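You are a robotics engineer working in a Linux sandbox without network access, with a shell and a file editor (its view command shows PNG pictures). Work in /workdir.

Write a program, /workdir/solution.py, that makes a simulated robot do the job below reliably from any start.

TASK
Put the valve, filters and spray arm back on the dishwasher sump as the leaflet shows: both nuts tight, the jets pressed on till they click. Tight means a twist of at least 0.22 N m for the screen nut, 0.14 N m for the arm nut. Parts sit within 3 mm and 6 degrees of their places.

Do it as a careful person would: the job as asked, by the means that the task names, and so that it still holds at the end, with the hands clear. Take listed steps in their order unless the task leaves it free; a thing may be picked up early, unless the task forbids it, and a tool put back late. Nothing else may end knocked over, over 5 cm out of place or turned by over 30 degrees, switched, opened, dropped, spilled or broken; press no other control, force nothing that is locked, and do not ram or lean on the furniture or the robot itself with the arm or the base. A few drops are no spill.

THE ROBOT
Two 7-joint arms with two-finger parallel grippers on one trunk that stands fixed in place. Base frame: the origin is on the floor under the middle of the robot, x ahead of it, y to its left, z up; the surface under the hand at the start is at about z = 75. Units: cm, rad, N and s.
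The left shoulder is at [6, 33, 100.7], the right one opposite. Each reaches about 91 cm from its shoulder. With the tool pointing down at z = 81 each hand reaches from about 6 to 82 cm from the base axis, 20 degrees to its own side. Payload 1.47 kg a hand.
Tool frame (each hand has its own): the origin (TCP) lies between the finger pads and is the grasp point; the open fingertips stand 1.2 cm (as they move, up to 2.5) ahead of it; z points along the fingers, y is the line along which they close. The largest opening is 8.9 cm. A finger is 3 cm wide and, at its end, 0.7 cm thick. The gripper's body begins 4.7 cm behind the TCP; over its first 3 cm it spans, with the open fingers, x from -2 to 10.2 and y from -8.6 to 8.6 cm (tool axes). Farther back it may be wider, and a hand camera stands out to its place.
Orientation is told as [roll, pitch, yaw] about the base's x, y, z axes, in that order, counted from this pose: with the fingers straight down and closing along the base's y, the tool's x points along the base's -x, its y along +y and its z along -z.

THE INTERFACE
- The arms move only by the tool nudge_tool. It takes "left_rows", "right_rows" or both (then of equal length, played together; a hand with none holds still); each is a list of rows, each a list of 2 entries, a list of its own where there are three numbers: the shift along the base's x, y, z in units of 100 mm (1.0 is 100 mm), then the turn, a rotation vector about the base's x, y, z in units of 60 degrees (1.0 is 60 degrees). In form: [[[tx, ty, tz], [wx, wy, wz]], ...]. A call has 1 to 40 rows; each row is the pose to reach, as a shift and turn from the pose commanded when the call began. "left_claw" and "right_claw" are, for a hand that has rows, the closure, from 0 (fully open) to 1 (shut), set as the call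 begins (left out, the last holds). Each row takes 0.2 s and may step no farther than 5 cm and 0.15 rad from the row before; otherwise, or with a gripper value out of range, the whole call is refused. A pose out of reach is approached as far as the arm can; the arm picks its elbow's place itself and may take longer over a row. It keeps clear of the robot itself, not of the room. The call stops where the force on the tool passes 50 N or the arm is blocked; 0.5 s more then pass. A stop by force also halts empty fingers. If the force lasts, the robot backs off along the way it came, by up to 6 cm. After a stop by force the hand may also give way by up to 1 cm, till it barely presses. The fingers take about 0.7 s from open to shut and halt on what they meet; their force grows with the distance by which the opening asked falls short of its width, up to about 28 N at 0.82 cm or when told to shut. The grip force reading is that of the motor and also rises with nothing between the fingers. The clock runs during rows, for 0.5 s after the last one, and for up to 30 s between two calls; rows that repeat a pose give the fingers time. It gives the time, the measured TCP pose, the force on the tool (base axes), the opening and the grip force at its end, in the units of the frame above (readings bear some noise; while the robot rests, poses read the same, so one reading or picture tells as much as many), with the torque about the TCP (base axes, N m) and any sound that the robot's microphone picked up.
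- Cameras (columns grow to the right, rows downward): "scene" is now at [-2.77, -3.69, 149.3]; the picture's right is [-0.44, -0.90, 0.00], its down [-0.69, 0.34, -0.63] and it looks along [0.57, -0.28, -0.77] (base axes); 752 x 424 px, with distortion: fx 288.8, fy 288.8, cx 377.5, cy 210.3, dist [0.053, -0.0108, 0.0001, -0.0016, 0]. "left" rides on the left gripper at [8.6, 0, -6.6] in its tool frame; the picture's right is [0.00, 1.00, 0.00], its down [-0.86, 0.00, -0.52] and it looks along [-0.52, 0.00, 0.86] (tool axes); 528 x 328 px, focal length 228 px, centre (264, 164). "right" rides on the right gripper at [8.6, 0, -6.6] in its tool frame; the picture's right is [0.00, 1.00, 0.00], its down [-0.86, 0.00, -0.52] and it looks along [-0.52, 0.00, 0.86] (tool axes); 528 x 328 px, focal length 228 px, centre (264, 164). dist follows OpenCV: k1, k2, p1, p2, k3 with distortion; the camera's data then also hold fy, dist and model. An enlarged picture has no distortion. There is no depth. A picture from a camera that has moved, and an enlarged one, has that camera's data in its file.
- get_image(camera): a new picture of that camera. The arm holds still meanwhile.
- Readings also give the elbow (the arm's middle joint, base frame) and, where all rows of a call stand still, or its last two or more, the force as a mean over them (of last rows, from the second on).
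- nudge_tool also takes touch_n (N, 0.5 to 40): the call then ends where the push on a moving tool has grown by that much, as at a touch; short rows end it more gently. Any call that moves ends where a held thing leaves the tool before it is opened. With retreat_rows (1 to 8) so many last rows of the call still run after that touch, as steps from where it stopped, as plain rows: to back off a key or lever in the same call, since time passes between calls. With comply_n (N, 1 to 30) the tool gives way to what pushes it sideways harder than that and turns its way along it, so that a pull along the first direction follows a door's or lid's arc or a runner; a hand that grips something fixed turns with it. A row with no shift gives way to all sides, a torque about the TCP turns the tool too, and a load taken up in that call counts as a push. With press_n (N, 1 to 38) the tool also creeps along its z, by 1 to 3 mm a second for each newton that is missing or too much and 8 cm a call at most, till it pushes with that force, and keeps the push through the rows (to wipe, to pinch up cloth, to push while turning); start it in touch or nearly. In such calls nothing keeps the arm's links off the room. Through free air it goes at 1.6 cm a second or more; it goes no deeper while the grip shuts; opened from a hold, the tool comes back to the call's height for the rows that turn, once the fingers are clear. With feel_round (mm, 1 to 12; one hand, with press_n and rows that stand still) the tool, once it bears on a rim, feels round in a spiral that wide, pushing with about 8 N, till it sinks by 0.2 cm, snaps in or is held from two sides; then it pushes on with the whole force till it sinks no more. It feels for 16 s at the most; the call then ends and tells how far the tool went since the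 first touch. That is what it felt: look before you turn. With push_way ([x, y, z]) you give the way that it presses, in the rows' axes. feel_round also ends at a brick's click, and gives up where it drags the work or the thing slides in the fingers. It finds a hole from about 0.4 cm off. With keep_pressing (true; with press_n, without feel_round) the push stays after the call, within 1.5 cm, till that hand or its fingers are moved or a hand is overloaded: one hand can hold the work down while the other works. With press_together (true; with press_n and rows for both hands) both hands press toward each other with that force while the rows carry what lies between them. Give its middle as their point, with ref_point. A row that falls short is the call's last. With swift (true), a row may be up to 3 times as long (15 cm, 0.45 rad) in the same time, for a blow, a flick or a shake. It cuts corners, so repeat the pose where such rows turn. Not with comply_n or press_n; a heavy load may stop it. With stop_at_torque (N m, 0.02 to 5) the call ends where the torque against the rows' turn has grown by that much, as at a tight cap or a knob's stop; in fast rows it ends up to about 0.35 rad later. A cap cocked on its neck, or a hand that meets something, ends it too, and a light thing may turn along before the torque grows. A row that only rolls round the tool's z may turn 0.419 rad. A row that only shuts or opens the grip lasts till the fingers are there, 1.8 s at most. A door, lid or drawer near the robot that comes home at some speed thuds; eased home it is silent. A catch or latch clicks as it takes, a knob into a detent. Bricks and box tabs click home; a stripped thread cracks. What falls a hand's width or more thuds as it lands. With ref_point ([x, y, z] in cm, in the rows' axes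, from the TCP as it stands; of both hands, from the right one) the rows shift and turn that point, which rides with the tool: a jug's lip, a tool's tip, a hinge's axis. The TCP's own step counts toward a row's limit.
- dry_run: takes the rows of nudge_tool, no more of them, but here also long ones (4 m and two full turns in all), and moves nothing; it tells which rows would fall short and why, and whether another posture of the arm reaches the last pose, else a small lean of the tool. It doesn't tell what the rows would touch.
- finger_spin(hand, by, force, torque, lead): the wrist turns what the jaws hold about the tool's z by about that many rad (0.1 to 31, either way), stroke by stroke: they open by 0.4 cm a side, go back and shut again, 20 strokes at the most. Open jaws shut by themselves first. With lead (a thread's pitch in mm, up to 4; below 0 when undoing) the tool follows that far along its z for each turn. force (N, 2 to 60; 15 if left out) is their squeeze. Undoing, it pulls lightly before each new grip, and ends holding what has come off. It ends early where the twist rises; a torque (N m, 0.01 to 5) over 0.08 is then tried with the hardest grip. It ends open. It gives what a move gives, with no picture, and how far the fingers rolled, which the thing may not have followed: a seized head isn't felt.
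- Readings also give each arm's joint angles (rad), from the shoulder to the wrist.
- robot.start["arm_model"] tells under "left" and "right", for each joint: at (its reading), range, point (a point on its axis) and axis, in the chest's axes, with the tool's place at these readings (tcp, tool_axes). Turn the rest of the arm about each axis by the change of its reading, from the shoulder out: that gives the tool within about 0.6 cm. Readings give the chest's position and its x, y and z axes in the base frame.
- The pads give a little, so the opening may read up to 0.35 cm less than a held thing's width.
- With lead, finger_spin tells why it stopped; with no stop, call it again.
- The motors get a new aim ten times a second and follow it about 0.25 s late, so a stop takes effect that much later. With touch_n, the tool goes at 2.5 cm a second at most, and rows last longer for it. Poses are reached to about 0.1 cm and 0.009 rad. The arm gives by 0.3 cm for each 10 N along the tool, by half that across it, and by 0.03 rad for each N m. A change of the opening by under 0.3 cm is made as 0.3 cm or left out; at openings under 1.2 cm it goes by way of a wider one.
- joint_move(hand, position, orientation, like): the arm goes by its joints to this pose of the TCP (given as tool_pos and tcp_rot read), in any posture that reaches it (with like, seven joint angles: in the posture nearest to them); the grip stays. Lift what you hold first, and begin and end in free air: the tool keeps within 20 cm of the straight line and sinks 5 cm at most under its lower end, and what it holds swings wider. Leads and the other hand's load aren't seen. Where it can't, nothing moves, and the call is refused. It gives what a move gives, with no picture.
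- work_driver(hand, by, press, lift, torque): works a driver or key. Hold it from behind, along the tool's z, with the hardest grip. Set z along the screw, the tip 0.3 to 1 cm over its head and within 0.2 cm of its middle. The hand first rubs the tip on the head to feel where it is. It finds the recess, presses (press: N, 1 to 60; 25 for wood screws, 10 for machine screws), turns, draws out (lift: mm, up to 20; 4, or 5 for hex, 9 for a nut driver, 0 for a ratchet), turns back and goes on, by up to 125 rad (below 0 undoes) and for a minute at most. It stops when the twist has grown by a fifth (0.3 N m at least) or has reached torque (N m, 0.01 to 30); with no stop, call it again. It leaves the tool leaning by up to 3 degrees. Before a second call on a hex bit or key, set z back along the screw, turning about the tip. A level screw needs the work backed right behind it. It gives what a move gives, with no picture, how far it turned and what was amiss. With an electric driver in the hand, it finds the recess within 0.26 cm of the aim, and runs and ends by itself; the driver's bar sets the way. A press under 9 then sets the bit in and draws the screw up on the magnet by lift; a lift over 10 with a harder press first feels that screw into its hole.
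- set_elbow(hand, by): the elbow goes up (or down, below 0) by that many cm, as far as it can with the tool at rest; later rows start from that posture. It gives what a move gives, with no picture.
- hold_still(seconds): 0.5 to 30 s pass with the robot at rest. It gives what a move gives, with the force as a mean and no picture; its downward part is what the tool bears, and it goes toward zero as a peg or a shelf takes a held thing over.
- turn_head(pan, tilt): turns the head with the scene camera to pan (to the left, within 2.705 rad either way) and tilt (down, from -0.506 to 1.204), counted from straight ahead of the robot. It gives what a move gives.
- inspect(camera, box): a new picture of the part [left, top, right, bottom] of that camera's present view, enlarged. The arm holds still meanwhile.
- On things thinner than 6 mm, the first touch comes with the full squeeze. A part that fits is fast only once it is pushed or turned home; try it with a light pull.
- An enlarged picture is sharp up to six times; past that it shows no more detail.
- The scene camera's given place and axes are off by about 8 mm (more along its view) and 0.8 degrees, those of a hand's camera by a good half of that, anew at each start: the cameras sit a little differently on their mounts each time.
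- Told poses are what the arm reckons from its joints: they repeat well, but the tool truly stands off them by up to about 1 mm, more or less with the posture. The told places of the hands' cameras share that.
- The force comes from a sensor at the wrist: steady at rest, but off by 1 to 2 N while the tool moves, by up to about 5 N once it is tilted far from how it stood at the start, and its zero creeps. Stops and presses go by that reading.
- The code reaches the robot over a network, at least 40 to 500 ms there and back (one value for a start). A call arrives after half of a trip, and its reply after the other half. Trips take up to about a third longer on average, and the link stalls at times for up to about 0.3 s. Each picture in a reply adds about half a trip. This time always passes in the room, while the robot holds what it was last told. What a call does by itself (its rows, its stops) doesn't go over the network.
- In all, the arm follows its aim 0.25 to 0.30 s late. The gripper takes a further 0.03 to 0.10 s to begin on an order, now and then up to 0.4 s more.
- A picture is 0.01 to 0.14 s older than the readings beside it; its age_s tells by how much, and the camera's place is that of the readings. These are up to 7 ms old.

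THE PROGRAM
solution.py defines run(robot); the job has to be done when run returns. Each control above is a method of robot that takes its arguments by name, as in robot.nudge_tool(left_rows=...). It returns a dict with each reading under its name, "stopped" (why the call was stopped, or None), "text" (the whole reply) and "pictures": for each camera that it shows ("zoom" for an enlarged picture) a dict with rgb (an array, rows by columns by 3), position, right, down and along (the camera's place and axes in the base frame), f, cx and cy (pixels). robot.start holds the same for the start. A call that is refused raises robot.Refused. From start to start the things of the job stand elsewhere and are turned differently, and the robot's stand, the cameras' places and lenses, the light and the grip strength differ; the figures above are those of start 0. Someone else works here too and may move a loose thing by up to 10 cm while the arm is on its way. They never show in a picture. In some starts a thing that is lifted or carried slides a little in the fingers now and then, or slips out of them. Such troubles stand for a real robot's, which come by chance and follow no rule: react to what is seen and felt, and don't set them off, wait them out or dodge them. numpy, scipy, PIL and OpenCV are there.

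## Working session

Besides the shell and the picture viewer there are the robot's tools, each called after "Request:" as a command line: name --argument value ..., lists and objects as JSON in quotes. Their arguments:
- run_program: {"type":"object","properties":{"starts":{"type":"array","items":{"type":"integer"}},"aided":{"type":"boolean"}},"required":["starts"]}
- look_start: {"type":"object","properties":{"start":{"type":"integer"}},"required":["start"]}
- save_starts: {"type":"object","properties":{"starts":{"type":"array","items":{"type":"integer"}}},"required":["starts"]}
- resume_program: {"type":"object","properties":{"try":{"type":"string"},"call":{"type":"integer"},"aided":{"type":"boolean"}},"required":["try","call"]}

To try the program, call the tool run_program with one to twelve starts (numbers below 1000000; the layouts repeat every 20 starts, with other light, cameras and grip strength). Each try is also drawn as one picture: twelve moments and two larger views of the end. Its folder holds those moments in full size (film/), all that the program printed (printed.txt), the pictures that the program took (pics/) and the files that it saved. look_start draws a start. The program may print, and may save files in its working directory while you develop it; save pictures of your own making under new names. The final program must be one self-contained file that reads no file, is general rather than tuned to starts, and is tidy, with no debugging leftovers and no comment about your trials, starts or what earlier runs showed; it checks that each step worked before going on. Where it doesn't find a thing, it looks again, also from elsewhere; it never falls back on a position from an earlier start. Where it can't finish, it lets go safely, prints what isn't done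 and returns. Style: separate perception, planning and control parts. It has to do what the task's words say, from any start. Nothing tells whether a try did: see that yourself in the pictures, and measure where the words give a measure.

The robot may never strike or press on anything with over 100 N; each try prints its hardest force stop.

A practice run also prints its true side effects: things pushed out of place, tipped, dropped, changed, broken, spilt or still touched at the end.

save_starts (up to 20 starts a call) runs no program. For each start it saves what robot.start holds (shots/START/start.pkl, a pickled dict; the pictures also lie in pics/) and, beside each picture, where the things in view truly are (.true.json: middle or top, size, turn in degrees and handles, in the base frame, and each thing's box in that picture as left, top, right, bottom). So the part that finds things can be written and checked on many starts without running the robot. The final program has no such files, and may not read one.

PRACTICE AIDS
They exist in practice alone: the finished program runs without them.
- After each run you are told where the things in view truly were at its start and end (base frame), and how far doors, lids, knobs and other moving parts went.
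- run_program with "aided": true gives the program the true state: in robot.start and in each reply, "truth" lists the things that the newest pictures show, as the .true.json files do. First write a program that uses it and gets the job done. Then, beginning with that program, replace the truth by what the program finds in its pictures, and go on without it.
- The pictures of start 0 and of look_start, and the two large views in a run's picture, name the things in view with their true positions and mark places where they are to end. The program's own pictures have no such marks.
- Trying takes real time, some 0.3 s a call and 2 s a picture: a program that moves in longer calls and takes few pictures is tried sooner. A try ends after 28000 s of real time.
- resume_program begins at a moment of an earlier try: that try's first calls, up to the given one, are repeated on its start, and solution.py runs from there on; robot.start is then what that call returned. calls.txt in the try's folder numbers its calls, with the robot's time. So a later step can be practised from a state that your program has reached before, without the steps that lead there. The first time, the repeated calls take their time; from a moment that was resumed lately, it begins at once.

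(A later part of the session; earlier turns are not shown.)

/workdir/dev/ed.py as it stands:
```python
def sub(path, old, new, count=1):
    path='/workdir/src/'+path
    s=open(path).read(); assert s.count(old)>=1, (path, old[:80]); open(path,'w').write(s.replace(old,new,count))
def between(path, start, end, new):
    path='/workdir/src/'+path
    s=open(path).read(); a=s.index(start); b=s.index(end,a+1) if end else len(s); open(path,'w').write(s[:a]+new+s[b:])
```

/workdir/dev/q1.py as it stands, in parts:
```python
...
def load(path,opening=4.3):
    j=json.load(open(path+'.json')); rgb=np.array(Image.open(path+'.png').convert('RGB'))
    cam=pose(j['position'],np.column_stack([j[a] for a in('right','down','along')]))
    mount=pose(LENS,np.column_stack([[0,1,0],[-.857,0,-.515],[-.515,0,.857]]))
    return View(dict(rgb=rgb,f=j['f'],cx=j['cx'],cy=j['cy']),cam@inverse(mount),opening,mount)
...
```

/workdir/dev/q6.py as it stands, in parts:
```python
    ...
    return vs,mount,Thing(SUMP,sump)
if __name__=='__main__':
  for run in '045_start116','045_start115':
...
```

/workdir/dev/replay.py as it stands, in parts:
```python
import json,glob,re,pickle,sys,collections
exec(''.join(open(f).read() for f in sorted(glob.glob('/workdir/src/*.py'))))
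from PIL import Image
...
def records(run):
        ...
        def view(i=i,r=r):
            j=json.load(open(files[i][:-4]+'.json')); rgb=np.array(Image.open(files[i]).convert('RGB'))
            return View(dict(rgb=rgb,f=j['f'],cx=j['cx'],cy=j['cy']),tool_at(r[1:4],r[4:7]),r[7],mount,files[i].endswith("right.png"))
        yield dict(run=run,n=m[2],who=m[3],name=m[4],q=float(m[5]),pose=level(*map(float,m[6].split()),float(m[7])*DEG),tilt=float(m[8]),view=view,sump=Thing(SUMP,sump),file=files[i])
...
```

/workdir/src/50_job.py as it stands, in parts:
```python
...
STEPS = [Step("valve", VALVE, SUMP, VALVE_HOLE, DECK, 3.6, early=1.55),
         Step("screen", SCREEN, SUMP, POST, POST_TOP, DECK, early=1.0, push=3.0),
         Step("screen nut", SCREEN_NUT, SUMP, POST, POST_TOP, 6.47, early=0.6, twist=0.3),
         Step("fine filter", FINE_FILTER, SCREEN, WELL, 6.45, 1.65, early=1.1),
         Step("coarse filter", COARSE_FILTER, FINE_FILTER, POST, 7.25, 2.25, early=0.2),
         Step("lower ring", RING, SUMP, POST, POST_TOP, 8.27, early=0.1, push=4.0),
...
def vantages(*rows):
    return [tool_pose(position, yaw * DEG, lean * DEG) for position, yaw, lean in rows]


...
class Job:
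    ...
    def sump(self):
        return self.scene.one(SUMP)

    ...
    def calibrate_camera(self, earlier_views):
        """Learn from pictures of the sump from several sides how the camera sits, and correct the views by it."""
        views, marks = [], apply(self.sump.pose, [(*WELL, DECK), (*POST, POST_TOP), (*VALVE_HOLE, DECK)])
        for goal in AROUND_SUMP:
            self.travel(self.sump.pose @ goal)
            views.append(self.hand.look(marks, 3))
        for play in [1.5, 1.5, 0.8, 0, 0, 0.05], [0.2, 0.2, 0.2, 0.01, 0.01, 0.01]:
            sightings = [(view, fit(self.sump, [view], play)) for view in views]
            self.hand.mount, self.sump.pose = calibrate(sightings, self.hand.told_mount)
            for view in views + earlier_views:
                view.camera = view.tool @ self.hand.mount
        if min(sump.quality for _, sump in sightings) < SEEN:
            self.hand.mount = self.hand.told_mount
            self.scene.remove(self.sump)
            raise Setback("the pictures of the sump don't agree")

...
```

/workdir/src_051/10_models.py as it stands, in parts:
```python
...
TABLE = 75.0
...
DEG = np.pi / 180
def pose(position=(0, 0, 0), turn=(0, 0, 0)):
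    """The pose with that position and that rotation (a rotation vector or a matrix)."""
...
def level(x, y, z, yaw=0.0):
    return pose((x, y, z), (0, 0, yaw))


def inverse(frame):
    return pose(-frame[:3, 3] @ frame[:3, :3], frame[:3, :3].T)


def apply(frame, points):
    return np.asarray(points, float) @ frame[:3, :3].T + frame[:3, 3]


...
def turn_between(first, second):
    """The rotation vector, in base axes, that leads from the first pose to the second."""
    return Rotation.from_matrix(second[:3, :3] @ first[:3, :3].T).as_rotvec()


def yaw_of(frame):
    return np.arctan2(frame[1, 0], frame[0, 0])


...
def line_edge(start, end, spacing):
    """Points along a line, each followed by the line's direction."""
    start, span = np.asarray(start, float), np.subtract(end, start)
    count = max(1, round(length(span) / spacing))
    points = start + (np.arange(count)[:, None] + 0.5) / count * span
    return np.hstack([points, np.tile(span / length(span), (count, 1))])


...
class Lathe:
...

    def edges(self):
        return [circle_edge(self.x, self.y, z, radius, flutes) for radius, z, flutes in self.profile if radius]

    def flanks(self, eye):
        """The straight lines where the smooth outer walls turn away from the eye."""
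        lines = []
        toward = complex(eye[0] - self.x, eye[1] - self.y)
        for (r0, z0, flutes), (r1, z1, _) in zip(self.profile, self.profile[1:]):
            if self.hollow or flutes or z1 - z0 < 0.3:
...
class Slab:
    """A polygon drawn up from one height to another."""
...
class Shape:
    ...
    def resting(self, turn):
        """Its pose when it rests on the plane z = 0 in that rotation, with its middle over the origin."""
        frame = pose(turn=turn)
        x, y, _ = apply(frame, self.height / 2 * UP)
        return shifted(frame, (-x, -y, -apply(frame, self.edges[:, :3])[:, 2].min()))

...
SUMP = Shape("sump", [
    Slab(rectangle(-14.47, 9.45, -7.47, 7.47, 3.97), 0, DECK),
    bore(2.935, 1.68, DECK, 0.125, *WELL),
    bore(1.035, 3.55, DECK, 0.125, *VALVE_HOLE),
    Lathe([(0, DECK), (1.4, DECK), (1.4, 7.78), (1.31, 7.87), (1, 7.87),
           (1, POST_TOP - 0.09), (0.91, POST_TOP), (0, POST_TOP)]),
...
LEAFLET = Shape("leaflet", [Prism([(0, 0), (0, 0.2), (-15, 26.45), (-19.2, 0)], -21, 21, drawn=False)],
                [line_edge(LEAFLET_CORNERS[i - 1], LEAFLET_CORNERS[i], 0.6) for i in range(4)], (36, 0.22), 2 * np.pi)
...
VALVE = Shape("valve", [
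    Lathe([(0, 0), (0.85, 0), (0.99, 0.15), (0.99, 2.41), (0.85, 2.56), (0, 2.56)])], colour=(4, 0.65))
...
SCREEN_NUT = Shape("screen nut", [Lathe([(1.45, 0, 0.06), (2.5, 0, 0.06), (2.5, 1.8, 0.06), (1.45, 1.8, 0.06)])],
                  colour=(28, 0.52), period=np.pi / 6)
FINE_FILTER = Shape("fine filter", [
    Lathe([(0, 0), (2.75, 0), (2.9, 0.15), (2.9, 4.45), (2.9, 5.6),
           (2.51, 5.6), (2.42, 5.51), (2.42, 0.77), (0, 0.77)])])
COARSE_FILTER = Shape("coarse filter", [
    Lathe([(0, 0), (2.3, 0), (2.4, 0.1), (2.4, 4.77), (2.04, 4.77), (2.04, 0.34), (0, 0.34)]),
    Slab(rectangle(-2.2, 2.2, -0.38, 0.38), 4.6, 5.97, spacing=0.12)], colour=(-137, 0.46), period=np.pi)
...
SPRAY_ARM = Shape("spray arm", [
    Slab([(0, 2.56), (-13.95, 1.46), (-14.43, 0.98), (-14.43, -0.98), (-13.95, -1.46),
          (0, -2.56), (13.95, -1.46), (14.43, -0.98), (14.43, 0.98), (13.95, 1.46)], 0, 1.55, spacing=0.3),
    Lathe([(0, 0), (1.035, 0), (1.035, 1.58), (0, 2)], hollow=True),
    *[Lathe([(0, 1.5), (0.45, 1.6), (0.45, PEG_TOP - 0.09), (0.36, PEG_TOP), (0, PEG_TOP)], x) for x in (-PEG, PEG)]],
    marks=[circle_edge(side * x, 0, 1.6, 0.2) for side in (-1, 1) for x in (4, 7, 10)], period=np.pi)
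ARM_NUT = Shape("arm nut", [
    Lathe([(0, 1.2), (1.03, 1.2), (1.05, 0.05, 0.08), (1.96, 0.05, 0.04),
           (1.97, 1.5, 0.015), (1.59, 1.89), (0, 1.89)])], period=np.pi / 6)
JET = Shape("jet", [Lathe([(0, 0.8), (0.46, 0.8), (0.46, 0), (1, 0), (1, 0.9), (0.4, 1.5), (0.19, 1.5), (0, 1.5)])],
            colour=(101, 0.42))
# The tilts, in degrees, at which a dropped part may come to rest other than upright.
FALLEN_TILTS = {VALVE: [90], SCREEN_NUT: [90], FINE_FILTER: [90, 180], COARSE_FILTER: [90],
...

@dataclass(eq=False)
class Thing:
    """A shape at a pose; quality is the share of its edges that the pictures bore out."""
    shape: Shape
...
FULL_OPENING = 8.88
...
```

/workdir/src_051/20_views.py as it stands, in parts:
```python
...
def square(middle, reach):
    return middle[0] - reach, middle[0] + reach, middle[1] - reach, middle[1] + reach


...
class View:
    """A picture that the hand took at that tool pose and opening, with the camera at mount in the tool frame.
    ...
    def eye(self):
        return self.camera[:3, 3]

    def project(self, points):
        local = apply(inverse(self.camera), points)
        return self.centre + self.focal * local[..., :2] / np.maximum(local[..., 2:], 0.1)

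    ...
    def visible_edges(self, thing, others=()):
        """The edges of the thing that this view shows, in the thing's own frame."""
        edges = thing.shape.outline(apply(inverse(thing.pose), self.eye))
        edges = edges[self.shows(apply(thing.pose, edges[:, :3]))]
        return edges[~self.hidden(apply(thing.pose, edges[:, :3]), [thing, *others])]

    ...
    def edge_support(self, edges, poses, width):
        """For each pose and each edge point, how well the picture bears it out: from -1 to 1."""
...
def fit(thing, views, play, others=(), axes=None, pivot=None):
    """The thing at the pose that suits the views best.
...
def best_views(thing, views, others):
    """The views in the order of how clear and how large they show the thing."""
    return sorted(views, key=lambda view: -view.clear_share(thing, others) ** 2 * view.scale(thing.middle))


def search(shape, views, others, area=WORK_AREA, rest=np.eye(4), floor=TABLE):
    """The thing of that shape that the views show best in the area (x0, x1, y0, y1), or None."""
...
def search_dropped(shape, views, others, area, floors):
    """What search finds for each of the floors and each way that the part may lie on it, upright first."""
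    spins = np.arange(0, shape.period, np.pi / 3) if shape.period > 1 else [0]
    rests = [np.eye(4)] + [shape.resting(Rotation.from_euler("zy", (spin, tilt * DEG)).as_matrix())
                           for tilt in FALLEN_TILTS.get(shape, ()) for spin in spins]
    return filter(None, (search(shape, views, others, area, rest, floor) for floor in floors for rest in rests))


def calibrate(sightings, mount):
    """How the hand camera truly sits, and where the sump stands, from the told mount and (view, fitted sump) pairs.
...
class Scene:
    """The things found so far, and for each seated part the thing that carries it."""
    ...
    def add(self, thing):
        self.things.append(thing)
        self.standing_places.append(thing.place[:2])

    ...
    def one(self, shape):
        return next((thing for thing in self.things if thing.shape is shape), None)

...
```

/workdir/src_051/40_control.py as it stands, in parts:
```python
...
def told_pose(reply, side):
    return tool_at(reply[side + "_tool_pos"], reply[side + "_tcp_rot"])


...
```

View /workdir/pics/n2.png

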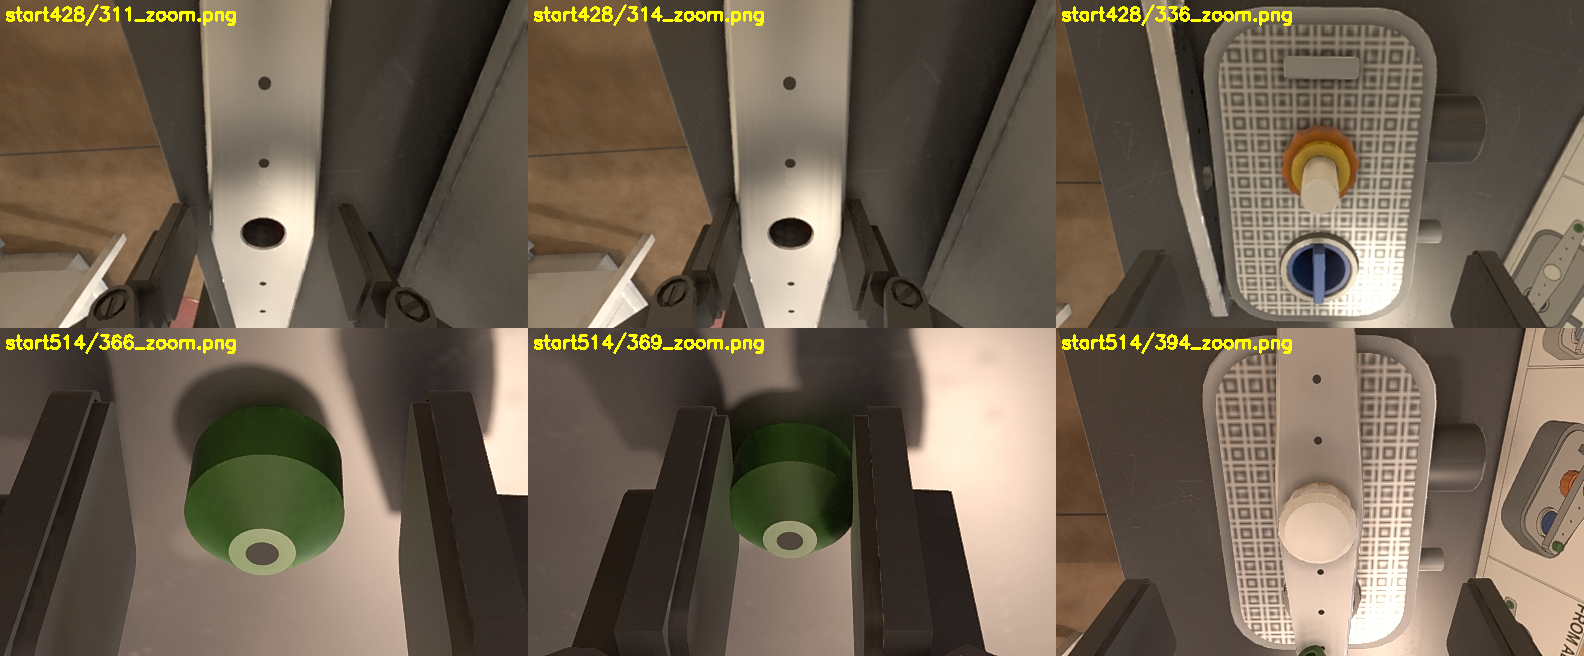

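```bash
cd /workdir && cp -r src src_053 && grep -H "slipped" runs/*/printed.txt | cut -c1-110; cat > dev/off.py <<'EOF'
import json,glob,re,pickle,sys,os,time
exec(''.join(open(f).read() for f in sorted(glob.glob('/workdir/src/*.py'))))
from PIL import Image
np.set_printoptions(precision=2,suppress=True,linewidth=200)
def cam(f):
    j=json.load(open(f[:-4]+'.json')); R=Rotation.from_matrix(np.column_stack([j[a] for a in ('right','down','along')])).as_matrix()
    return j,pose(j['position'],R)
s0=pickle.load(open('/workdir/shots/0/start.pkl','rb')); c=s0['pictures']['right']
TOLD=inverse(told_pose(s0,'right'))@pose(c['position'],np.column_stack([c[a] for a in ('right','down','along')]))
def view(run,n,mount=TOLD,opening=FULL_OPENING):
    f=glob.glob(f'/workdir/runs/{run}/pics/{n:03d}_*.png')[0]; j,C=cam(f)
    return View(dict(rgb=np.array(Image.open(f).convert('RGB')),f=j['f'],cx=j['cx'],cy=j['cy']),C@inverse(TOLD),opening,mount,f.endswith('right.png'))
def cal(run,post):
    p=f'/workdir/dev/cal_{run}.pkl'
    if os.path.exists(p): return pickle.load(open(p,'rb'))
    ns=sorted(int(os.path.basename(f).split('_')[0]) for f in glob.glob(f'/workdir/runs/{run}/pics/*_zoom.png'))[:5]
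    rs=sorted(int(os.path.basename(f).split('_')[0]) for f in glob.glob(f'/workdir/runs/{run}/pics/*_right.png'))[1:6]
    vs=[view(run,n) for n in ns]; sump=Thing(SUMP,level(*post,TABLE))
    for play in [1.5,1.5,.8,0,0,.05],[.2,.2,.2,.01,.01,.01]:
        m,sump.pose=calibrate([(v,fit(sump,[v],play)) for v in vs],TOLD)
        for v in vs: v.camera=v.tool@m
    leaf=search(LEAFLET,[view(run,n,m) for n in rs],[])
    r=m,sump.pose,leaf.pose; pickle.dump(r,open(p,'wb')); return r
def assembly(sump,count):
    sc=Scene(); sc.add(Thing(SUMP,sump)); seated={}
    for st in STEPS[:count]:
        g=sc.one(st.guide); t=Thing(st.shape,level(*apply(g.pose,(*st.spot,0))[:2],TABLE+st.seat,yaw_of(sump))); sc.add(t); sc.carriers[t]=g; seated[st]=t
    return sc,seated
def overlay(v,things,others=(),gamma=.7):
    im=(255*(v.rgb/255)**gamma).astype(np.uint8).copy()
    for t in things:
        e=v.visible_edges(t,[o for o in list(others)+list(things) if o is not t])
        if not len(e): continue
        s=v.edge_support(e,t.pose[None],1.5)[0]
        for u,q in zip(v.project(apply(t.pose,e[:,:3])),s):
            cv2.circle(im,tuple(np.round(u*16).astype(int)),13,(0,255,255) if q>.4 else (255,0,255),-1,cv2.LINE_AA,4)
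    return im[...,::-1]
def sheet(out,ims):
    ims=list(ims)
    while len(ims)%3: ims.append(0*ims[0])
    cv2.imwrite(out,np.vstack([np.hstack(ims[i:i+3]) for i in range(0,len(ims),3)]))
if __name__=='__main__':
    for run,post in ('053_start428',(64.5,-30)),('053_start514',(69.5,-35)):
        m,s,l=cal(run,post); d=inverse(TOLD)@m; print(run,d[:3,3],turn_between(np.eye(4),d)/DEG,s[:3,3],yaw_of(s)/DEG,l[:3,3],yaw_of(l)/DEG)
EOF
time python3 dev/off.py
```

```text
runs/026_start5/printed.txt:fine filter: the fine filter slipped out of the fingers
runs/026_start5/printed.txt:fine filter: the fine filter slipped out of the fingers
runs/032_start23/printed.txt:screen: the screen slipped out of the fingers
runs/052_start327/printed.txt:coarse filter: the coarse filter slipped out of the fingers
runs/052_start370/printed.txt:spray arm: the spray arm slipped out of the fingers
runs/053_start428/printed.txt:spray arm: the spray arm slipped out of the fingers
runs/053_start514/printed.txt:first jet: the jet slipped out of the fingers
053_start428 [0.04 0.08 0.27] [ 0.5  -0.07 -0.27] [ 64.55 -30.05  75.  ] 0.09859723628250251 [ 65.47 -51.58  75.  ] -14.124959836513009
053_start514 [0.58 0.15 0.84] [-0.04  0.34  0.09] [ 69.55 -35.05  75.  ] -0.024025824858756133 [ 65.3 -50.   75. ] -0.9642971689575273
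real	0m47.538s
user	0m47.612s
sys	0m0.594s
```

```bash
cd /workdir && cat > /tmp/e1.py <<'EOF'
exec(open('/workdir/dev/ed.py').read())
sub('10_models.py','''    def edges(self):
        sides = zip(self.corners, np.roll(self.corners, -1, axis=0)) if self.drawn else ()
        return [line_edge((*start, self.top), (*end, self.top), self.spacing) for start, end in sides]

    def flanks(self, eye):
        return []

''','''    def contour(self, height):
        sides = zip(self.corners, np.roll(self.corners, -1, axis=0))
        return [line_edge((*start, height), (*end, height), self.spacing) for start, end in sides]

    def edges(self):
        return self.contour(self.top) if self.drawn else []

    def flanks(self, eye):
        return []


class Bar(Slab):
    """A slab that may come to lie on its side; its lower contour counts for an eye that is beside or under it."""

    def flanks(self, eye):
        return self.contour(self.bottom) if eye[2] < 0.4 * np.hypot(eye[0], eye[1]) else []

''')
sub('10_models.py','''    Slab([(0, 2.56), (-13.95, 1.46), (-14.43, 0.98), (-14.43, -0.98), (-13.95, -1.46),
          (0, -2.56),''','''    Bar([(0, 2.56), (-13.95, 1.46), (-14.43, 0.98), (-14.43, -0.98), (-13.95, -1.46),
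         (0, -2.56),''')
between('10_models.py','# The tilts, in degrees','\n\n@dataclass(eq=False)','''# The ways that a dropped part may come to rest other than upright: a spin about its z, then a tilt, in degrees.
FALLEN = {VALVE: [(0, 90)], SCREEN_NUT: [(0, 90)], FINE_FILTER: [(0, 90), (0, 180)],
          COARSE_FILTER: [(0, 90), (60, 90), (120, 90)], SPRAY_ARM: [(85.5, 90), (94.5, 90)],
          ARM_NUT: [(0, 90), (0, 180)], JET: [(0, 90), (0, 135), (0, 180)]}
''')
between('20_views.py','    spins = np.arange(0, shape.period','    return filter(None','''    rests = [np.eye(4)] + [shape.resting(Rotation.from_euler("zy", angles, degrees=True).as_matrix())
                           for angles in FALLEN.get(shape, ())]
''')
EOF
python3 /tmp/e1.py && cat > dev/o1.py <<'EOF'
exec(open('/workdir/dev/off.py').read().split("if __name__")[0])
ims=[]
run='053_start428'; m,s,l=cal(run,0); sc,seated=assembly(s,6); sc.add(Thing(LEAFLET,l))
for ns in (343,346),(321,324,327,330,333),(336,):
    vs=[view(run,n,m) for n in ns]; t=time.time()
    for f in search_dropped(SPRAY_ARM,vs,sc.things,square((62,-24),16),[TABLE,TABLE+6.45]):
        print(ns,f'{f.quality:.2f}',f.middle,f.pose[:3,0],f.pose[:3,2],round(time.time()-t,1)); ims.append(overlay(best_views(f,vs,sc.things)[0],[f],sc.things))
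    print('t',time.time()-t)
run='053_start514'; m,s,l=cal(run,0); sc,seated=assembly(s,9); sc.add(Thing(LEAFLET,l))
for ns in (397,400),(376,379,382,385,388):
    vs=[view(run,n,m) for n in ns]; t=time.time()
    for f in search_dropped(JET,vs,sc.things,square((58,-35),16),[TABLE,TABLE+6.45,TABLE+10.65]):
        print(ns,f'{f.quality:.2f}',f.middle,f.pose[:3,0],f.pose[:3,2],round(time.time()-t,1)); ims.append(overlay(best_views(f,vs,sc.things)[0],[f],sc.things))
    print('t',time.time()-t)
sheet('pics/n3.png',ims[:12])
EOF
python3 dev/o1.py
```

```text
(343, 346) 0.32 [ 64.07 -19.56  77.55] [-1.   -0.03 -0.08] [-0.03  1.    0.  ] 11.8
(343, 346) 0.33 [ 61.86 -19.67  77.55] [-0.99 -0.07  0.08] [-0.07  1.    0.  ] 17.7
t 30.95648217201233
(321, 324, 327, 330, 333) 0.43 [ 62.27 -19.69  77.55] [-1.   -0.03 -0.08] [-0.03  1.    0.  ] 10.2
(321, 324, 327, 330, 333) 0.41 [ 62.75 -19.66  77.55] [-0.99 -0.07  0.08] [-0.08  1.    0.  ] 17.7
(321, 324, 327, 330, 333) 0.28 [ 58.89 -21.89  84.  ] [-1.   -0.04 -0.08] [-0.04  1.    0.  ] 29.4
(321, 324, 327, 330, 333) 0.29 [ 59.76 -21.86  84.  ] [-0.99 -0.09  0.08] [-0.09  1.    0.  ] 35.3
t 35.42869567871094
(336,) 0.50 [ 59.78 -19.87  77.55] [-1.   -0.04 -0.08] [-0.04  1.    0.  ] 4.5
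(336,) 0.47 [ 60.1  -19.85  77.55] [-0.99 -0.11  0.08] [-0.11  0.99  0.  ] 7.3
(336,) 0.28 [ 63.68 -22.71  84.  ] [-1.   -0.04 -0.08] [-0.04  1.    0.  ] 13.2
t 15.910951375961304
(397, 400) 0.34 [ 59.25 -34.54  86.4 ] [1. 0. 0.] [0. 0. 1.] 12.0
(397, 400) 0.52 [ 59.09 -34.56  86.65] [-0. -0. -1.] [-0.92 -0.38  0.  ] 12.6
(397, 400) 0.34 [ 58.79 -34.56  86.46] [ 0.69  0.17 -0.71] [-0.69 -0.17 -0.71] 13.9
(397, 400) 0.35 [ 59.33 -34.45  86.4 ] [-1.  0. -0.] [ 0.  0. -1.] 14.4
t 14.41290545463562
(376, 379, 382, 385, 388) 0.39 [ 59.16 -34.54  86.4 ] [1. 0. 0.] [0. 0. 1.] 17.3
(376, 379, 382, 385, 388) 0.47 [ 59.1  -34.48  86.65] [-0. -0. -1.] [-0.92 -0.39  0.  ] 20.3
(376, 379, 382, 385, 388) 0.41 [ 58.92 -34.72  86.46] [ 0.6   0.37 -0.71] [-0.6  -0.37 -0.71] 23.1
(376, 379, 382, 385, 388) 0.44 [ 59.23 -34.52  86.4 ] [-1.  0. -0.] [ 0.  0. -1.] 23.6
t 23.72823405265808
```

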